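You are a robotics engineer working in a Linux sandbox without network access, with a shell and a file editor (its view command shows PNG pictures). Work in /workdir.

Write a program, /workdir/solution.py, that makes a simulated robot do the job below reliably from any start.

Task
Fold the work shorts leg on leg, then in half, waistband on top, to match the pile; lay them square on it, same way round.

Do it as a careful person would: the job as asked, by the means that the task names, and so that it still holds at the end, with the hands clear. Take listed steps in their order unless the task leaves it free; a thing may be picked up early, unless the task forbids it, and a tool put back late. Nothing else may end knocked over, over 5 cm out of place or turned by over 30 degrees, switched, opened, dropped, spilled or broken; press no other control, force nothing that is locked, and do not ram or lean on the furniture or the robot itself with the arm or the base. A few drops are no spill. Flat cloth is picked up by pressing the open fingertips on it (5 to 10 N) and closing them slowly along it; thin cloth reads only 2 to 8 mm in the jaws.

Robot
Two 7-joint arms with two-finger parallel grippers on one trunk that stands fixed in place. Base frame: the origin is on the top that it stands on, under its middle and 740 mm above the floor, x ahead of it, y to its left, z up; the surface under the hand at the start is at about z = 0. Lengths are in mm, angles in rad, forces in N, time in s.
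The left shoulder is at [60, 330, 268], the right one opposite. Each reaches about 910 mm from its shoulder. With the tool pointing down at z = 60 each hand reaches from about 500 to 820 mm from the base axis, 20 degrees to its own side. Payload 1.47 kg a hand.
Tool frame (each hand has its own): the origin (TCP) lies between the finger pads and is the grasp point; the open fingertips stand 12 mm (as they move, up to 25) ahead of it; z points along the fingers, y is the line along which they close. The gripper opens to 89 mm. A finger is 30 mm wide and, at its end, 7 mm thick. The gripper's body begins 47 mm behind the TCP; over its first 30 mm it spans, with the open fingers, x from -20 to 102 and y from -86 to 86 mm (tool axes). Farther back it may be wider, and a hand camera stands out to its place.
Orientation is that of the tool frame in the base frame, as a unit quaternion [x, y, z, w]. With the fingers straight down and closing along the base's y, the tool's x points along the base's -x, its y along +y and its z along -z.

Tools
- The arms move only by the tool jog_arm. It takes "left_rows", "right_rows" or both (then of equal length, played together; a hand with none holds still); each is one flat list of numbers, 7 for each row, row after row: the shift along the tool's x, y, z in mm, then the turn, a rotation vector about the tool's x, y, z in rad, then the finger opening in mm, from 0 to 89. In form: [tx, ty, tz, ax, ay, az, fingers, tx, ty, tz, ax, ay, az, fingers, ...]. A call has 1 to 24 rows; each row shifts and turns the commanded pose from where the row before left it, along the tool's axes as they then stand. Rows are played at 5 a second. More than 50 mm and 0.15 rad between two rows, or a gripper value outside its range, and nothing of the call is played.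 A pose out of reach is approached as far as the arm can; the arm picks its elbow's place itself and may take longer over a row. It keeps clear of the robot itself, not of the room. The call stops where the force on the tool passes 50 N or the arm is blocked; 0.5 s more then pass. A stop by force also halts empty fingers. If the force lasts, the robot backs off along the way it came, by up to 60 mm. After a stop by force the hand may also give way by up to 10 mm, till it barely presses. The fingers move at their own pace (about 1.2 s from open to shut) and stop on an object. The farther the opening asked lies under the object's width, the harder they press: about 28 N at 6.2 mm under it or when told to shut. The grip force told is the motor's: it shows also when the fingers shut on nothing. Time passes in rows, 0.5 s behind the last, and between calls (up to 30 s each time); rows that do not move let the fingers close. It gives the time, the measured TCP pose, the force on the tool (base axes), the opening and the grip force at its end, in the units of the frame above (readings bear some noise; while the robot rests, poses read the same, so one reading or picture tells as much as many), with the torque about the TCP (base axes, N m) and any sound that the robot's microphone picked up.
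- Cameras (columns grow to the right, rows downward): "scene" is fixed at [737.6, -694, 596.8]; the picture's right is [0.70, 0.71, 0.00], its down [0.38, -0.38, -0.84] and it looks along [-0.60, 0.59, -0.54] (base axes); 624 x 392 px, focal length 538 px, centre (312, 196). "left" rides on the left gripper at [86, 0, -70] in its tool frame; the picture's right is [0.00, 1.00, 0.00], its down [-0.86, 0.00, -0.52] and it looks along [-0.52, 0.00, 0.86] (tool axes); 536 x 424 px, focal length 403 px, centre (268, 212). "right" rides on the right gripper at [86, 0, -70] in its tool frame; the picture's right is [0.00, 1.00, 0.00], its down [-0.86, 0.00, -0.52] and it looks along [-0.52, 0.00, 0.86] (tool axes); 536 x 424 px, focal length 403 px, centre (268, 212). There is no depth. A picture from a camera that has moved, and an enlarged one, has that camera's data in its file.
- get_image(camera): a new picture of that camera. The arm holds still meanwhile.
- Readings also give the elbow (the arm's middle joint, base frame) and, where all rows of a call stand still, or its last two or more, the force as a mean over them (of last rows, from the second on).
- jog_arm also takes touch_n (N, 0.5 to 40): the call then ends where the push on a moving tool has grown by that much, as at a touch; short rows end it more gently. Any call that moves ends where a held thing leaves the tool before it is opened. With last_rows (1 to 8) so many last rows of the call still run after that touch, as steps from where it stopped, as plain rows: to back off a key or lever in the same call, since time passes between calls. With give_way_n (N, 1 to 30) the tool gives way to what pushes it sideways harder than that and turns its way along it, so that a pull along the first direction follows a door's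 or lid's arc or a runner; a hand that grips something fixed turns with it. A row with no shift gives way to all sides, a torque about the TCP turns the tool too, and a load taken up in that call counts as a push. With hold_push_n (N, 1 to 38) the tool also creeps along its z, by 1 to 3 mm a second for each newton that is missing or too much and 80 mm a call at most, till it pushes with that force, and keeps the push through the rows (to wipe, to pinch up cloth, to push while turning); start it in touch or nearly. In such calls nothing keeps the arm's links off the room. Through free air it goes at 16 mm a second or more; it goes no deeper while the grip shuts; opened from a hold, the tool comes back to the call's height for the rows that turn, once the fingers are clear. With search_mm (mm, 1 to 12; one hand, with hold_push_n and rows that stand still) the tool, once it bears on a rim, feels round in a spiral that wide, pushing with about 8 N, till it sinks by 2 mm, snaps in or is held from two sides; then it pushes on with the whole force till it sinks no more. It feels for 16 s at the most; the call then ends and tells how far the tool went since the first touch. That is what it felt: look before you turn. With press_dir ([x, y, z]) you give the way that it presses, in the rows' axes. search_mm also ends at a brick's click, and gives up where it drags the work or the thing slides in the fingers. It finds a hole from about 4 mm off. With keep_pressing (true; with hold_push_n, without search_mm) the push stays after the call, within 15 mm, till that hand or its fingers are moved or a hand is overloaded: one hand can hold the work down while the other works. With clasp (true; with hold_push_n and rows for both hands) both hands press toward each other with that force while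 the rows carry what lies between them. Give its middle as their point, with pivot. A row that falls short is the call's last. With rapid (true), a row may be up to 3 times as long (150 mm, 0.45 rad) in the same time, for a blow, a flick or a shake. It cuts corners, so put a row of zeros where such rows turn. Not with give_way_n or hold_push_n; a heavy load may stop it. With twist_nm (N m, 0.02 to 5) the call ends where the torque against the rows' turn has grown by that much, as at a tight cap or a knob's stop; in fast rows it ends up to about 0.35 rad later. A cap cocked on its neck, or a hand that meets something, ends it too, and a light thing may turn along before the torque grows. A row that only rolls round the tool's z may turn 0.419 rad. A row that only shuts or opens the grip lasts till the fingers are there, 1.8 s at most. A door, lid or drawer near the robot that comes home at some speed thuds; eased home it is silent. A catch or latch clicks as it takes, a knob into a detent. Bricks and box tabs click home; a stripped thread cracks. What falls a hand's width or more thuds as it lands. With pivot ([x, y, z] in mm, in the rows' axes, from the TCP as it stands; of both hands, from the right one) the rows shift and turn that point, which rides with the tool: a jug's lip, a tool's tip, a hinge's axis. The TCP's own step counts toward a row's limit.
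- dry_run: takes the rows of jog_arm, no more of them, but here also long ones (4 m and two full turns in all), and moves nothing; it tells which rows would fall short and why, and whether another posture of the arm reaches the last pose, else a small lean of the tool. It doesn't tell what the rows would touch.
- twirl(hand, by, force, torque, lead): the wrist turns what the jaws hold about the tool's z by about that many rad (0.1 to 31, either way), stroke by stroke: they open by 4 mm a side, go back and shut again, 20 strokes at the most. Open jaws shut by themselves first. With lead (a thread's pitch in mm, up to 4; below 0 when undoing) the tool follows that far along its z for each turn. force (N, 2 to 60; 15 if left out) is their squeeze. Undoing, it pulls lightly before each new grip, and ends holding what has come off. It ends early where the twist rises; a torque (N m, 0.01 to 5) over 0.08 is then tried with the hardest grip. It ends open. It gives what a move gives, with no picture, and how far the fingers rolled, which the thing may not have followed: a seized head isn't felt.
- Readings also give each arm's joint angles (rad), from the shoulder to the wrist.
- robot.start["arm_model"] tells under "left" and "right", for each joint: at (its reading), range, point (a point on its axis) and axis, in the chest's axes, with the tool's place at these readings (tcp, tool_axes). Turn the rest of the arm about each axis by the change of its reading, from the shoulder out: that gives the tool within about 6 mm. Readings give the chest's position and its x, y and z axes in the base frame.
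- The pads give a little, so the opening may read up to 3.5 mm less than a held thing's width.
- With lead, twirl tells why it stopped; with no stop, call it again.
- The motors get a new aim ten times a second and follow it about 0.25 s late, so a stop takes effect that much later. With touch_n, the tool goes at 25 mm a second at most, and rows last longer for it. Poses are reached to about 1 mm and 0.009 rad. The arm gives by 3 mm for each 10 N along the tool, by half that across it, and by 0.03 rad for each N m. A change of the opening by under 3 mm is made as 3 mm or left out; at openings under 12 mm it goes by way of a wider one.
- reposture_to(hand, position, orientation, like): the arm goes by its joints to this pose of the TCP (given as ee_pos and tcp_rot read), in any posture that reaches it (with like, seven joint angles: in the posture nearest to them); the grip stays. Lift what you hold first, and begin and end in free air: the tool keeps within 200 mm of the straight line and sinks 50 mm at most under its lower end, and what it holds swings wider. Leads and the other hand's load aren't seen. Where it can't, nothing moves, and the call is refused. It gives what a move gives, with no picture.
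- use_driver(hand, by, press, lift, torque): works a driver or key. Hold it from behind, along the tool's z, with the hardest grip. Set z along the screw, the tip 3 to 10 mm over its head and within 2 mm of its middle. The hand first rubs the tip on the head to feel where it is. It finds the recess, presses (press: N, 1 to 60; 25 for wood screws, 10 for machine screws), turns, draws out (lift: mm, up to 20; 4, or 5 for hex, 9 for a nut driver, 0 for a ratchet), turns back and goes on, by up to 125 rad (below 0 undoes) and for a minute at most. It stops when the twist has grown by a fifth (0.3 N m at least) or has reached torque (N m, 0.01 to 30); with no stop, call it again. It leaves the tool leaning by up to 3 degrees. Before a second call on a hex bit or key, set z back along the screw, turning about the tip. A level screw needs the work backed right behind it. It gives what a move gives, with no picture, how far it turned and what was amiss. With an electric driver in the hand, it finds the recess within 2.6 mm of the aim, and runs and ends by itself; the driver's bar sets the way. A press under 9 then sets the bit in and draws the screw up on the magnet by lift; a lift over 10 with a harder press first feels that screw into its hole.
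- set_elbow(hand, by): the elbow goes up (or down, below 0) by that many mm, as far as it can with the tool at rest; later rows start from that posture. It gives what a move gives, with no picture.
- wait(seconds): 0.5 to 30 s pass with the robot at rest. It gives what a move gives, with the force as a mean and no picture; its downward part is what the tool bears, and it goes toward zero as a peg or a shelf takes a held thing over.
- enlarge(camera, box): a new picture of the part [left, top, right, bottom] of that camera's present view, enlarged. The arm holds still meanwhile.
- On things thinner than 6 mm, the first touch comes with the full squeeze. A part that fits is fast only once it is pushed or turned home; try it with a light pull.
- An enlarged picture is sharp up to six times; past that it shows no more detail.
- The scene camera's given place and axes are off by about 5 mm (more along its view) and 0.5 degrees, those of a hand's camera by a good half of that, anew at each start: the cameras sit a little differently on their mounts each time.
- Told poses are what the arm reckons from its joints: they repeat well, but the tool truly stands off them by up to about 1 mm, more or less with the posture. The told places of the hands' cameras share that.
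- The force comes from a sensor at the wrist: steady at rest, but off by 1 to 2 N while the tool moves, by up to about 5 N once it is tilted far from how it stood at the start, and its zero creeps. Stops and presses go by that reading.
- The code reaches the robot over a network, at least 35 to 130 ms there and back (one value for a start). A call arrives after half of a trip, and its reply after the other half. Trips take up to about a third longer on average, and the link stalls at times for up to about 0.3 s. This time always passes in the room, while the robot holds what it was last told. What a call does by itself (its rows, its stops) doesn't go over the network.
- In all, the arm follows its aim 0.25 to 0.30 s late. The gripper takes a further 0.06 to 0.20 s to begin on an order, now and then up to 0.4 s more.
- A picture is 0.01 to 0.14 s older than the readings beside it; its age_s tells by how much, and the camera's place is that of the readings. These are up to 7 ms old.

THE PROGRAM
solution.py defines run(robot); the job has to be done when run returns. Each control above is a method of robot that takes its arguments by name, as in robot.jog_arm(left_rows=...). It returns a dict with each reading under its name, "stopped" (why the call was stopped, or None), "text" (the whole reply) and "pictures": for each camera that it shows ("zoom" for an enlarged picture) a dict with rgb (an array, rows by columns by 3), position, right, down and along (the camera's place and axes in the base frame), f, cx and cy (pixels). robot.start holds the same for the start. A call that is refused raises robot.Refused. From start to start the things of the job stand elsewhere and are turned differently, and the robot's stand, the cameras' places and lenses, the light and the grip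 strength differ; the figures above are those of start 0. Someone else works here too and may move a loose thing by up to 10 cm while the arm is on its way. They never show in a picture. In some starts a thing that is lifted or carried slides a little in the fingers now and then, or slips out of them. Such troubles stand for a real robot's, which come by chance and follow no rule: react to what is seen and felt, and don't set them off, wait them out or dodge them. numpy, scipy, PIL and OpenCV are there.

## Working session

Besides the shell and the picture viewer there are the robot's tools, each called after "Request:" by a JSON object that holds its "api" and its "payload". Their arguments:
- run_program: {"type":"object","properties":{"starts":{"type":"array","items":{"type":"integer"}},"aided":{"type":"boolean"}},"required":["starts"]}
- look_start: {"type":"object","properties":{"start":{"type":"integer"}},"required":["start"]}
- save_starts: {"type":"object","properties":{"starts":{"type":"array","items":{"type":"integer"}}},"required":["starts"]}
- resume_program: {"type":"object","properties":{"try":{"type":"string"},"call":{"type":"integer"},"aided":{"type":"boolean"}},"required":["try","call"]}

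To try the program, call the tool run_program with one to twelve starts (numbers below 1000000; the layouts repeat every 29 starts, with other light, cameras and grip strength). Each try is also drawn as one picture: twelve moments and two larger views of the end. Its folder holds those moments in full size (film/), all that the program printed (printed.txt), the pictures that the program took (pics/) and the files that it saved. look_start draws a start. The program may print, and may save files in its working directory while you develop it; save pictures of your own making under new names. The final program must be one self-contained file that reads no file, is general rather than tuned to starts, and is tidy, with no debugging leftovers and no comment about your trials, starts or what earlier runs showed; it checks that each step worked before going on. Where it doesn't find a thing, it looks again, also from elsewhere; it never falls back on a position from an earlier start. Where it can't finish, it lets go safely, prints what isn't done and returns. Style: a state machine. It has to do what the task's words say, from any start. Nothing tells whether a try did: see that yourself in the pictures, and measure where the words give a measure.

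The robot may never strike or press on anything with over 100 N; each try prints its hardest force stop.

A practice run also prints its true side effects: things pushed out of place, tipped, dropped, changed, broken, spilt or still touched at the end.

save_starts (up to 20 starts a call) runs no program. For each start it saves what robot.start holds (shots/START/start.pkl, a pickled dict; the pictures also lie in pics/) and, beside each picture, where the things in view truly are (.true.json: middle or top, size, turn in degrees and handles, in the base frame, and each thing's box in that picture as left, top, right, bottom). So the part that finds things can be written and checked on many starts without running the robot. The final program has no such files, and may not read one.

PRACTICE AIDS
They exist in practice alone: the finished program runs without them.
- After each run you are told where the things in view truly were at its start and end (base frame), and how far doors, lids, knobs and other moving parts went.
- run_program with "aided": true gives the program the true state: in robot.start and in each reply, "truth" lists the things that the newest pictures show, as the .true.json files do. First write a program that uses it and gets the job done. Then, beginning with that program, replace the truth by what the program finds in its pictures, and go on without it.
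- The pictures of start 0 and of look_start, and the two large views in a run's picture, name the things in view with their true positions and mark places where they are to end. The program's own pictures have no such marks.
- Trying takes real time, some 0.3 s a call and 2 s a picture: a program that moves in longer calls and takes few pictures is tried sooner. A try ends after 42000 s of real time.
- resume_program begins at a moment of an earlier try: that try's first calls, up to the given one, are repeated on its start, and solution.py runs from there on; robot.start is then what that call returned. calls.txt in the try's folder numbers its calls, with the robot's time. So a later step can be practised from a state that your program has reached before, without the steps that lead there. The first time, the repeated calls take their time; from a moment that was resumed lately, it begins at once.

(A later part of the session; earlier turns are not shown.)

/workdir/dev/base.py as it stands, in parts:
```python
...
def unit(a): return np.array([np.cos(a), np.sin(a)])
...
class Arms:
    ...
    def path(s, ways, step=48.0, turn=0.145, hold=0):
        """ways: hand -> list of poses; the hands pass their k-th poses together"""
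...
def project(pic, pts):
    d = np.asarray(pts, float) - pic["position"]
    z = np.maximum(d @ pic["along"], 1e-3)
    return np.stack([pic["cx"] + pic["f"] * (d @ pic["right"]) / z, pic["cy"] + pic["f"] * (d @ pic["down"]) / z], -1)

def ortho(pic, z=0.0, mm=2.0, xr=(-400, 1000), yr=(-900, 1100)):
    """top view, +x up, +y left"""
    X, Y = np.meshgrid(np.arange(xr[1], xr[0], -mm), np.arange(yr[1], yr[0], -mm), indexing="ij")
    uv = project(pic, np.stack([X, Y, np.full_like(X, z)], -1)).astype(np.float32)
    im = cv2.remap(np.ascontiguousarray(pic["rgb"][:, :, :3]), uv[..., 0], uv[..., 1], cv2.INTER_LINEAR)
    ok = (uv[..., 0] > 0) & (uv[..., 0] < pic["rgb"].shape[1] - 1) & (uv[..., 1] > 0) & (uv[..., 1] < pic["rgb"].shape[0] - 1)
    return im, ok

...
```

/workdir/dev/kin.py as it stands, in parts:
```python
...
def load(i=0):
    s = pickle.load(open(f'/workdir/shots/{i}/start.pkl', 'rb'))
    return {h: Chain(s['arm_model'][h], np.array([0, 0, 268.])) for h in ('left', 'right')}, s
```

View /workdir/dev/a.png

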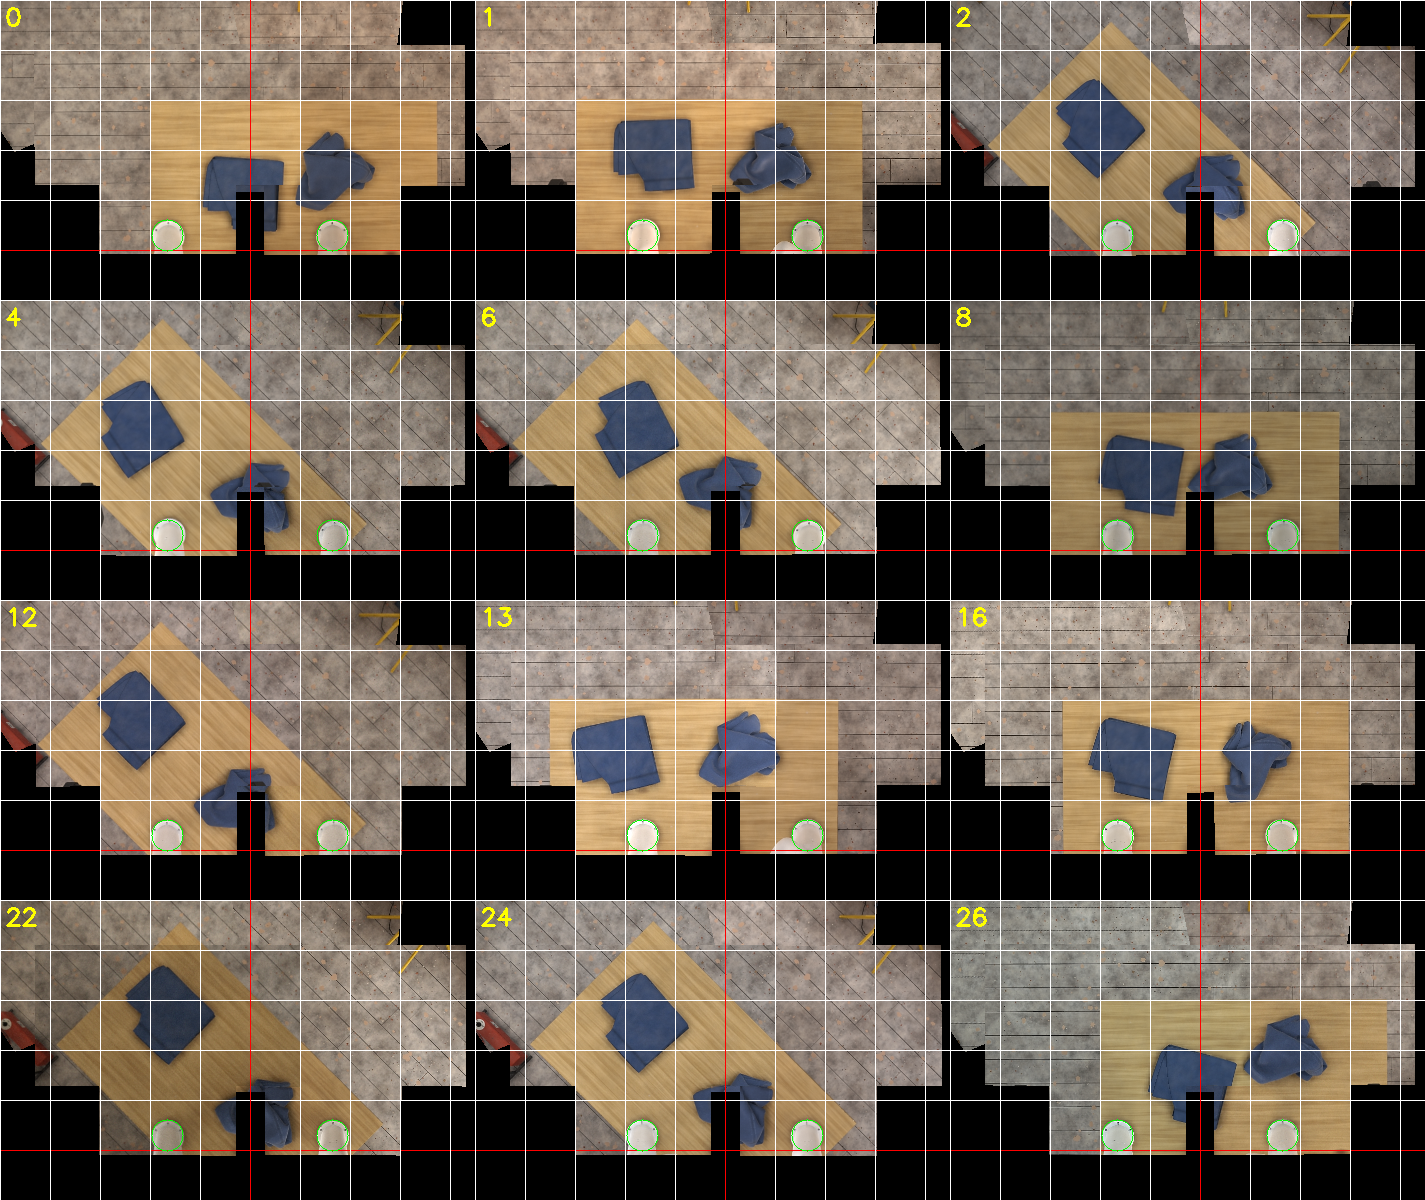

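```bash
cd /workdir && python3 - <<'E'
import sys,pickle,json,glob; sys.path.insert(0,'dev')
from base import *
ims=[]
for i in (1,2):
    d=pickle.load(open(f'runs/006_start{i}/survey.pkl','rb'))
    T=[t for t in json.load(open(f'shots/{i}/pics/000_scene.true.json')) if t['name'].startswith('fold')]
    t=T[0]; print(i,[(u['centre'],u['yaw'],u['size']) for u in T])
    c=np.array(t['centre'][:2])
    best=min(d['pics'],key=lambda p:np.linalg.norm(project(p,t['centre'])-[268,190]))
    im,ok=ortho(best,z=28,mm=0.7,xr=(c[0]-230,c[0]+230),yr=(c[1]-230,c[1]+230))
    im=np.clip(im[:,:,::-1]*1.5,0,255).astype(np.uint8).copy()
    for u,col in zip(T[:2],((0,0,255),(0,255,0))):
        a=np.radians(u['yaw']); e=unit(a); f=unit(a+np.pi/2); cc=np.array(u['centre'][:2])
        pts=[cc+e*sx*u['size'][0]/2+f*sy*u['size'][1]/2 for sx,sy in((1,1),(1,-1),(-1,-1),(-1,1))]
        px=np.array([[(c[1]+230-p[1])/.7,(c[0]+230-p[0])/.7] for p in pts]).astype(np.int32)
        cv2.polylines(im,[px],True,col,1)
    ims.append(im[:650,:650])
cv2.imwrite('dev/a.png',np.hstack(ims))
E
```

```text
Traceback (most recent call last):
  File "<stdin>", line 6, in <module>
TypeError: string indices must be integers, not 'str'
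```

```bash
cd /workdir && python3 - <<'E'
import sys,pickle,json,glob; sys.path.insert(0,'dev')
from base import *
ims=[]
for i in (1,2):
    d=pickle.load(open(f'runs/006_start{i}/survey.pkl','rb'))
    J=json.load(open(f'shots/{i}/pics/000_scene.true.json'))
    if isinstance(J,dict): J=J['things']
    T=[t for t in J if t['name'].startswith('fold')]
    t=T[0]; print(i,[(u['centre'],u['yaw'],u['size']) for u in T])
    c=np.array(t['centre'][:2])
    best=min(d['pics'],key=lambda p:np.linalg.norm(project(p,t['centre'])-[268,190]))
    im,ok=ortho(best,z=28,mm=0.7,xr=(c[0]-230,c[0]+230),yr=(c[1]-230,c[1]+230))
    im=np.clip(im[:,:,::-1]*1.5,0,255).astype(np.uint8).copy()
    for u,col in zip(T[:2],((0,0,255),(0,255,0))):
        a=np.radians(u['yaw']); e=unit(a); f=unit(a+np.pi/2); cc=np.array(u['centre'][:2])
        pts=[cc+e*sx*u['size'][0]/2+f*sy*u['size'][1]/2 for sx,sy in((1,1),(1,-1),(-1,-1),(-1,1))]
        px=np.array([[(c[1]+230-p[1])/.7,(c[0]+230-p[0])/.7] for p in pts]).astype(np.int32)
        cv2.polylines(im,[px],True,col,1)
    ims.append(im[:650,:650])
cv2.imwrite('dev/a.png',np.hstack(ims))
E
```

```text
1 [([372.0, 300.0, 24.0], 95.0, [317.0, 278.0, 16.0]), ([391.0, 301.0, 8.0], 92.0, [317.0, 278.0, 16.0])]
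2 [([500.0, 425.0, 24.0], 46.0, [317.0, 278.0, 16.0]), ([515.0, 414.0, 8.0], 44.0, [317.0, 278.0, 16.0])]
```

View /workdir/dev/a.png

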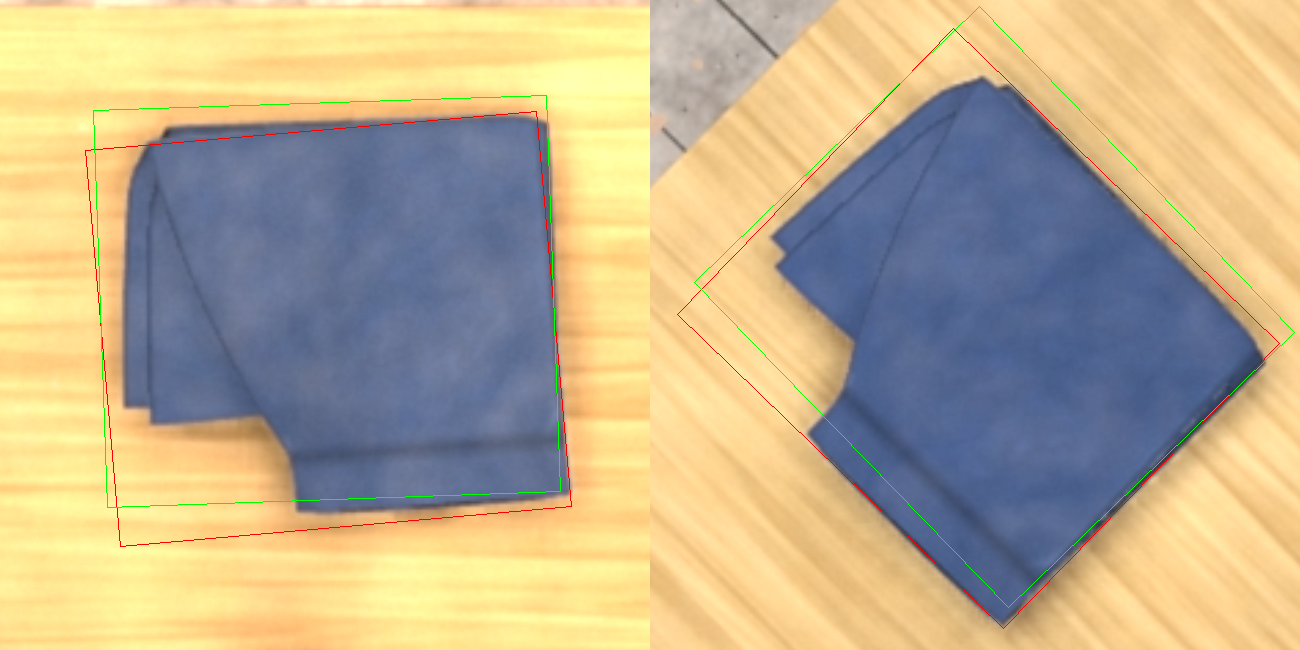

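```bash
cd /workdir
cat > dev/core.py <<'E'
import numpy as np
import cv2
from scipy.spatial.transform import Rotation

HANDS = ("left", "right")
SIDE = {"left": 1.0, "right": -1.0}
SHOULDER = {"left": np.array([60.0, 330.0, 268.0]), "right": np.array([60.0, -330.0, 268.0])}
CAMERA_AT = np.array([86.0, 0.0, -70.0])
CAMERA_TILT = 0.544
OPEN = 89.0


def unit(angle):
    return np.stack([np.cos(angle), np.sin(angle)], -1)


def angle_of(v):
    return np.arctan2(v[..., 1], v[..., 0])


def wrap(angle, period=2 * np.pi):
    return (angle + period / 2) % period - period / 2


def norm(v):
    return np.linalg.norm(v, axis=-1)


def other(hand):
    return HANDS[1 - HANDS.index(hand)]


def pose(point, head, lean=(0.0, 0.0)):
    """A hand's pose: TCP, bearing of the camera's side, and lean of the fingers from plumb."""
    return np.array([*point, head, *lean], float)


def axes_of(p):
    lean = Rotation.from_rotvec([p[5], -p[4], 0.0])
    return (lean * Rotation.from_rotvec([0.0, 0.0, p[3]])).as_matrix() @ np.diag([1.0, -1.0, -1.0])


def bearing(hand, point):
    return angle_of(np.asarray(point)[..., :2] - SHOULDER[hand][:2])


def stretch(hand, point, lean=0.0):
    """Distance from shoulder to wrist with the fingers leaning outward by lean."""
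    d = np.asarray(point) - SHOULDER[hand]
    return np.hypot(norm(d[..., :2]) - 246 * np.sin(lean) - 76 * np.cos(lean),
                    d[..., 2] + 246 * np.cos(lean) - 76 * np.sin(lean))


def carrying(hand, point, head):
    """The pose at point with the least outward lean that keeps the arm bent."""
    leans = np.linspace(0.0, 1.4, 29)
    lean = leans[np.argmin(np.maximum(stretch(hand, point, leans), 590.0))]
    return pose(point, head, unit(bearing(hand, point)) * lean)


def looking(hand, target, height):
    """The pose whose camera looks down on target from that height."""
    head = bearing(hand, target)
    far = norm(np.asarray(target[:2]) - SHOULDER[hand][:2])
    for out in np.arange(max(far, 330.0), 250.0, -15.0):
        tilt = max(np.arctan2(far - out, height), 0.0)
        p = pose((0, 0, 0), head, unit(head) * (CAMERA_TILT + tilt))
        p[:3] = np.append(SHOULDER[hand][:2] + unit(head) * out, height) - axes_of(p) @ CAMERA_AT
        if stretch(hand, p[:3], CAMERA_TILT + tilt) < 605:
            break
    return p


class Arms:
    """Moves the hands through poses given in the base frame."""

    def __init__(self, robot):
        self.robot = robot
        self.at, self.jaws = {}, {}
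        for hand in HANDS:
            roll = SIDE[hand] * robot.start[hand + "_joint angles"][6]
            self.at[hand] = pose((0, 0, 0), bearing(hand, robot.start[hand + "_ee_pos"]) + roll)
            self.jaws[hand] = OPEN
        self.read(robot.start)

    def read(self, reply):
        self.reply = reply
        for hand in HANDS:
            axes = Rotation.from_quat(reply[hand + "_tcp_rot"]).as_matrix()
            lean = unit(angle_of(axes[:, 2])) * np.arctan2(norm(axes[:2, 2]), -axes[2, 2])
            plumb = Rotation.from_rotvec([lean[1], -lean[0], 0.0]).as_matrix().T @ axes
            head = self.at[hand][3]
            self.at[hand] = pose(reply[hand + "_ee_pos"], head + wrap(angle_of(plumb[:, 0]) - head), lean)

    @staticmethod
    def rows(start, poses, jaws):
        rows = []
        for p, opening in zip(poses, jaws):
            back = axes_of(start).T
            rows += [*back @ (p[:3] - start[:3]), *Rotation.from_matrix(back @ axes_of(p)).as_rotvec(), opening]
            start = p
        return [round(float(v), 5) for v in rows]

    def steps(self, ways, step, turn=0.14):
        """Cuts ways, whose k-th poses are passed together, into rows."""
        track = {h: np.vstack([self.at[h], way]) for h, way in ways.items()}
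        legs = [np.diff(t, axis=0) for t in track.values()]
        cost = np.max([np.maximum(norm(d[:, :3]) / step, (abs(d[:, 3]) + norm(d[:, 4:])) / turn) for d in legs], 0)
        clock = np.append(0.0, np.cumsum(cost + 1e-6))
        ticks = np.linspace(0.0, clock[-1], int(np.ceil(clock[-1])) + 1)[1:]
        return {h: np.stack([np.interp(ticks, clock, column) for column in t.T], 1) for h, t in track.items()}

    def play(self, paths, jaws=None, **options):
        """Plays the rows; tells whether none was stopped."""
        for first in range(0, len(next(iter(paths.values()))), 24):
            rows = {}
            for hand, path in paths.items():
                part = path[first:first + 24]
                start = self.at[hand] if first == 0 else path[first - 1]
                rows[hand + "_rows"] = self.rows(start, part, jaws or [self.jaws[hand]] * len(part))
                self.at[hand] = np.array(part[-1])
            self.read(self.robot.jog_arm(**rows, **options))
            if self.reply["stopped"]:
                return False
        return True

    def go(self, ways, step=46.0, **options):
        return self.play(self.steps(ways, step), **options)

    def shifted(self, hand, z):
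        p = self.at[hand].copy()
        p[2] = z
        return p

    def open(self, hands, opening=OPEN):
        for hand in hands:
            self.jaws[hand] = opening
        self.play({hand: [self.at[hand]] for hand in hands})

    def width(self, hand):
        return self.reply[hand + "_width"]

    def picture(self, hand):
        return self.robot.get_image(camera=hand)["pictures"][hand]


def project(picture, points):
    d = np.asarray(points, float) - picture["position"]
    depth = np.maximum(d @ picture["along"], 1.0)
    return np.stack([picture["cx"] + picture["f"] * (d @ picture["right"]) / depth,
                     picture["cy"] + picture["f"] * (d @ picture["down"]) / depth], -1)
E
cat > dev/dbg.py <<'E'

import pickle, time
T0 = time.time()
LOG = []
def say(*a):
    with open("say.txt", "a") as f: print(*a, file=f)
def I(v): return np.round(np.asarray(v)).astype(int).tolist()
class Spy:
    """wraps the robot: logs pictures with truth, stops and short falls"""
    def __init__(s, r): s.r = r; s.start = r.start; s.Refused = r.Refused; s.tag = ""; s.truth = r.start.get("truth"); s.n = 0; s.last = r.start
    def __getattr__(s, name):
        f = getattr(s.r, name)
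        def call(**kw):
            s.n += 1
            r = f(**kw)
            if "clock" in r: s.last = r
            if r.get("truth"): s.truth = r["truth"]
            if name in ("get_image", "enlarge"):
                p = list(r["pictures"].values())[0]
                t = [x for x in r.get("truth") or [] if x["name"].startswith("blue")]
                LOG.append(dict(tag=s.tag, pic=p, truth=t[0] if t else None, all=r.get("truth"), call=s.n))
                pickle.dump(LOG, open("log.pkl", "wb"))
            elif name == "jog_arm":
                if r["stopped"] and "touch_n" not in kw: say(" ! stop", s.tag, s.n, r["stopped"][:110])
                if "out of reach" in r["text"]: say(" ! short", s.tag, s.n, [l for l in r["text"].split("\n") if "out of reach" in l][0][:200])
            return r
        return call
    def show(s, tag):
        L = s.last
        say(f"{tag} #{s.n} t{L['clock']:.0f} r{time.time()-T0:.0f}", *[f"{h[0]}{I(L[h+'_ee_pos'])} w{L[h+'_width']} F{np.round(L[h+'_wrist_force'],1).tolist()}" for h in HANDS])
    def keys(s):
        T = [t for t in s.truth if t["name"].startswith("blue")][0]
        k = dict(zip(["Oa", "Ob", "Wb", "Wa", "N", "c"], np.array(T["own_corners"] + [T["neck"], T["centre"]])))
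        say(" ", s.tag, T["lies_open"], {n: I(v) for n, v in k.items()}, [(I(t["centre"][:2]), t["yaw"]) for t in s.truth if t["name"].startswith("fold")])
        return k
E
cat > dev/f1.py <<'E'

def park(h): return pose((260, SIDE[h] * 600, 330), SIDE[h] * 0.9)
def top(A, tag, c, z=740):
    h = "right" if c[1] < 60 else "left"
    A.jaws = {k: OPEN for k in HANDS}
    up = {k: carrying(k, np.append(A.at[k][:2], max(A.at[k][2], 200)), A.at[k][3]) for k in HANDS}
    A.go({h: [up[h], looking(h, c, z)], other(h): [up[other(h)], park(other(h))]})
    A.robot.tag = tag
    p = A.picture(h)
    return p, A.robot.keys()
def pinch(A, spots, g=56.0, zt=48):
    P = {}
    for h, (xy, hd) in spots.items():
        b = bearing(h, xy); A.jaws[h] = g
        P[h] = lambda z, xy=xy, hd=b + wrap(hd - b, np.pi): pose((*xy, z), hd)
    if len(spots) == 1:
        o = other(next(iter(spots))); A.go({o: [park(o)]})
    A.go({h: [p(160), p(zt)] for h, p in P.items()})
    A.go({h: [p(5)] for h, p in P.items()}, step=5, touch_n=3)
    gs = [g, g] + list(np.arange(g - 7, 13, -7)) + [0, 0]
    A.play({h: [A.at[h]] * len(gs) for h in spots}, jaws=gs, hold_push_n=7)
    for h in spots: A.jaws[h] = 0.0
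    A.robot.show("shut")
def release(A, hands):
    A.open(hands, 50.0)
    A.go({h: [A.shifted(h, A.at[h][2] + 90)] for h in hands})
def one(A, tag, xy, hd, y0, y1, zt=48):
    h = "right"
    pinch(A, {h: (xy, hd)}, zt=zt)
    hd = A.at[h][3]
    A.go({h: [A.shifted(h, 250), carrying(h, (420, y0, 560), 0), carrying(h, (420, y0, 800), 0)], "left": [park("left"), park("left"), looking("left", (900, -300), 600)]})
    A.robot.wait(seconds=1.0); A.robot.show("hang"); A.robot.tag = tag + "hang"; A.picture("scene"); A.robot.keys()
    A.go({h: [carrying(h, (420, y0 + (y1 - y0) * s, z), 0.3 * s) for s, z in ((0.05, 720), (0.3, 520), (0.65, 230), (0.9, 60), (1, 36))], "left": [park("left")] * 5}, step=40)
    end = A.at[h][:2].copy()
    release(A, [h])
    return end, top(A, tag, (400, (y0 + y1) / 2))[1]
def inward(k, n, d=24):
    v = k["c"][:2] - k[n][:2]; v /= norm(v)
    return k[n][:2] + v * d, angle_of(v)
def two(A, tag, spots, gap, centre, d, path, g=56.0, look=None):
    pinch(A, spots, g)
    xy = {h: A.at[h][:2].copy() for h in HANDS}
    a0 = angle_of(xy["left"] - xy["right"]); w0 = norm(xy["left"] - xy["right"]); c0 = (xy["left"] + xy["right"]) / 2
    w = w0 if gap is None else gap
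    a1 = d + np.pi / 2; a1 = a0 + wrap(a1 - a0, np.pi) if look is None else a0 + wrap(look - a0)
    hd = {h: A.at[h][3] for h in HANDS}
    def at(h, c, a, w, z): return carrying(h, (*(c + SIDE[h] * unit(a) * w / 2), z), hd[h] + a - a0)
    c = np.array(centre, float); zh = path[0][1]; c1 = c + unit(d) * path[0][0]
    A.go({h: [at(h, c0, a0, w0, 120)] + [at(h, c0 + (c1 - c0) * s, a0 + (a1 - a0) * s, w0 + (w - w0) * s, 120 + (zh - 120) * min(1, 2 * s)) for s in (.25, .5, .75, 1)] for h in HANDS}, step=40)
    A.robot.wait(seconds=1.0); A.robot.show("hang"); A.robot.tag = tag + "hang"; A.picture("scene")
    A.go({h: [at(h, c + unit(d) * s, a1, w, z) for s, z in path] for h in HANDS}, step=30)
    A.robot.show("laid")
    release(A, HANDS)
    return top(A, tag, c + unit(d) * (path[-1][0] - 200))[1]
def run(robot):
    R = Spy(robot); A = Arms(R)
    c = R.keys()["c"]
    A.go({"right": [carrying("right", (380, -400, 400), 0)], "left": [carrying("left", (380, 400, 400), 0)]})
    k = top(A, "heap", c)[1]
    ph = robot.start["left_ee_pos"][0] * 2.4
    end, k = one(A, "out1", k["c"][:2] + unit(ph) * 90, ph, -420, 120, zt=95)
    n = max(("Oa", "Ob", "Wa", "Wb"), key=lambda n: norm(k[n][:2] - end)); say("far", n)
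    if n[0] != "O": n = max(("Oa", "Ob"), key=lambda n: norm(k[n][:2] - end))
    end, k = one(A, "out2", *inward(k, n), -480, 150)
    say("far", max(("Oa", "Ob", "Wa", "Wb"), key=lambda n: norm(k[n][:2] - end)))
    a, b = sorted(("Oa", "Ob"), key=lambda n: -k[n][1])
    k = two(A, "hem", {"left": inward(k, a), "right": inward(k, b)}, 520, (230, -130), 0.0, [(0, 560), (20, 470), (120, 380), (370, 90), (400, 40)])
    a, b = sorted(("Wa", "Wb"), key=lambda n: -k[n][1])
    e = (k[a] - k[b])[:2]; e /= norm(e); d = np.array([e[1], -e[0]]); d *= np.sign(d @ (k["c"] - k["N"])[:2])
    k = two(A, "waist", {"left": (k[a][:2] - e * 18 + d * 22, angle_of(d) + np.pi / 2), "right": (k[b][:2] + e * 18 + d * 22, angle_of(d) + np.pi / 2)}, 338, (640, -70), np.pi, [(0, 540), (0, 380), (120, 300), (420, 60), (490, 38)])
E
sed -i 's/def inward(k, n, d=24):/def inward(k, n, d=24):/; s/return k\[n\]\[:2\] + v \* d, angle_of(v)/return k[n][:2] + v * d, angle_of(v) + np.pi \/ 2/' dev/f1.py
cat dev/core.py dev/dbg.py dev/f1.py > solution.py && python3 -c "import solution"
```

```text
(no output)
```

```bash
cd /workdir && python3 - <<'E'
s=open('dev/f1.py').read()
s=s.replace('looking("left", (900, -300), 600)','side_view()').replace('''A.robot.tag = tag + "hang"; A.picture("scene"); A.robot.keys()''','''A.robot.tag = tag + "hang"; A.picture("left"); A.robot.keys()''')
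s=s.replace('def release(','''def side_view():
    p = pose((0, 0, 0), 1.57, unit(1.57) * (CAMERA_TILT - 1.57)); p[:3] = np.array([420, 400, 420]) - axes_of(p) @ CAMERA_AT
    return p
def release(''')
s=s.replace('''"left": [park("left")] * 5}''','''"left": [A.at["left"]] + [park("left")] * 4}''')
open('dev/f1.py','w').write(s)
E
cat dev/core.py dev/dbg.py dev/f1.py > solution.py && python3 -c "import solution"
```

```text
(no output)
```

Request:
{"api": "run_program", "payload": {"starts": [17,23,13,27,11,0], "aided": true}}

```text
start 17: the program ran to its end; ended at 145 s after 54 calls; force stops 1, the hardest at 83 N; side effects: none; picture: runs/011_start17/film.png
truly, at the start (base frame, mm): blue work shorts middle [288.0, -98.0, 27.0], its own corners (two of the hem, then the upper outer ends) [[255.0, -51.0, 2.0], [230.0, -172.0, 1.0], [241.0, -116.0, 13.0], [202.0, -75.0, 1.0]], the middle of its top edge [230.0, -228.0, 34.0], 24% lying open; folded work shorts middle [317.0, 421.0, 24.0], turned 91.0 degrees; folded work shorts middle [336.0, 423.0, 8.0], turned 88.0 degrees
truly, at the end (base frame, mm): blue work shorts middle [362.0, -34.0, 6.0], its own corners (two of the hem, then the upper outer ends) [[594.0, 204.0, 2.0], [623.0, -262.0, 3.0], [163.0, -246.0, 20.0], [207.0, 92.0, 16.0]], the middle of its top edge [168.0, -62.0, 26.0], 85% lying open; folded work shorts middle [317.0, 421.0, 24.0], turned 91.0 degrees; folded work shorts middle [336.0, 423.0, 8.0], turned 88.0 degrees

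start 23: the program ran to its end; ended at 131 s after 54 calls; force stops 0; side effects: work shorts on the floor; picture: runs/011_start23/film.png
truly, at the start (base frame, mm): blue work shorts middle [327.0, -39.0, 27.0], its own corners (two of the hem, then the upper outer ends) [[276.0, -11.0, 2.0], [307.0, -131.0, 1.0], [292.0, -76.0, 13.0], [239.0, -56.0, 1.0]], the middle of its top edge [331.0, -181.0, 33.0], 24% lying open; folded work shorts middle [301.0, 391.0, 24.0], turned 101.0 degrees; folded work shorts middle [318.0, 389.0, 8.0], turned 98.0 degrees
truly, at the end (base frame, mm): blue work shorts middle [637.0, -377.0, -705.0], its own corners (two of the hem, then the upper outer ends) [[706.0, -474.0, -697.0], [624.0, -315.0, -739.0], [588.0, -343.0, -739.0], [566.0, -299.0, -737.0]], the middle of its top edge [585.0, -431.0, -738.0], 17% lying open; folded work shorts middle [301.0, 391.0, 24.0], turned 101.0 degrees; folded work shorts middle [318.0, 389.0, 8.0], turned 98.0 degrees

start 13: the program ran to its end; ended at 145 s after 55 calls; force stops 2, the hardest at 64 N; side effects: none; picture: runs/011_start13/film.png
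truly, at the start (base frame, mm): blue work shorts middle [388.0, -71.0, 27.0], its own corners (two of the hem, then the upper outer ends) [[352.0, -26.0, 2.0], [336.0, -149.0, 1.0], [343.0, -92.0, 13.0], [301.0, -54.0, 1.0]], the middle of its top edge [339.0, -205.0, 34.0], 24% lying open
truly, at the end (base frame, mm): blue work shorts middle [550.0, -108.0, 21.0], its own corners (two of the hem, then the upper outer ends) [[536.0, -212.0, 1.0], [553.0, 36.0, 8.0], [595.0, 62.0, 20.0], [484.0, -121.0, 38.0]], the middle of its top edge [489.0, -95.0, 13.0], 20% lying open; folded work shorts middle [365.0, 448.0, 24.0], turned 105.0 degrees; folded work shorts middle [384.0, 445.0, 8.0], turned 102.0 degrees

start 27: the program ran to its end; ended at 137 s after 56 calls; force stops 0; side effects: work shorts on the floor; picture: runs/011_start27/film.png
truly, at the start (base frame, mm): blue work shorts middle [375.0, -10.0, 27.0], its own corners (two of the hem, then the upper outer ends) [[350.0, 43.0, 2.0], [306.0, -75.0, 1.0], [326.0, -20.0, 13.0], [294.0, 27.0, 1.0]], the middle of its top edge [297.0, -129.0, 33.0], 24% lying open; folded work shorts middle [322.0, 342.0, 24.0], turned 98.0 degrees; folded work shorts middle [340.0, 341.0, 8.0], turned 95.0 degrees
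truly, at the end (base frame, mm): blue work shorts middle [641.0, -219.0, -724.0], its own corners (two of the hem, then the upper outer ends) [[741.0, -175.0, -724.0], [593.0, 83.0, -721.0], [627.0, -280.0, -739.0], [605.0, -503.0, -731.0]], the middle of its top edge [605.0, -401.0, -727.0], 38% lying open; folded work shorts middle [322.0, 342.0, 24.0], turned 98.0 degrees; folded work shorts middle [340.0, 341.0, 8.0], turned 95.0 degrees

start 11: the program ran to its end; ended at 151 s after 55 calls; force stops 0; side effects: work shorts on the floor; picture: runs/011_start11/film.png
truly, at the start (base frame, mm): blue work shorts middle [318.0, -52.0, 27.0], its own corners (two of the hem, then the upper outer ends) [[274.0, -16.0, 2.0], [283.0, -140.0, 1.0], [278.0, -83.0, 13.0], [230.0, -54.0, 1.0]], the middle of its top edge [297.0, -193.0, 34.0], 24% lying open; folded work shorts middle [321.0, 357.0, 24.0], turned 73.0 degrees; folded work shorts middle [331.0, 342.0, 8.0], turned 70.0 degrees
truly, at the end (base frame, mm): blue work shorts middle [597.0, -139.0, -721.0], its own corners (two of the hem, then the upper outer ends) [[811.0, -227.0, -723.0], [604.0, -22.0, -735.0], [691.0, -74.0, -724.0], [468.0, -292.0, -721.0]], the middle of its top edge [578.0, -219.0, -708.0], 34% lying open; folded work shorts middle [316.0, 369.0, 24.0], turned 73.0 degrees; folded work shorts middle [331.0, 342.0, 8.0], turned 70.0 degrees

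start 0: the program ran to its end; ended at 149 s after 55 calls; force stops 1, the hardest at 69 N; side effects: none; picture: runs/011_start0/film.png
truly, at the start (base frame, mm): blue work shorts middle [318.0, -344.0, 27.0], its own corners (two of the hem, then the upper outer ends) [[272.0, -307.0, 2.0], [283.0, -432.0, 1.0], [278.0, -374.0, 13.0], [229.0, -346.0, 1.0]], the middle of its top edge [298.0, -485.0, 34.0], 24% lying open; folded work shorts middle [227.0, 42.0, 24.0], turned 89.0 degrees; folded work shorts middle [247.0, 43.0, 8.0], turned 87.0 degrees
truly, at the end (base frame, mm): blue work shorts middle [449.0, 131.0, 24.0], its own corners (two of the hem, then the upper outer ends) [[613.0, 41.0, -13.0], [638.0, 125.0, 2.0], [188.0, 203.0, 45.0], [326.0, 182.0, 76.0]], the middle of its top edge [254.0, 34.0, 60.0], 34% lying open
```

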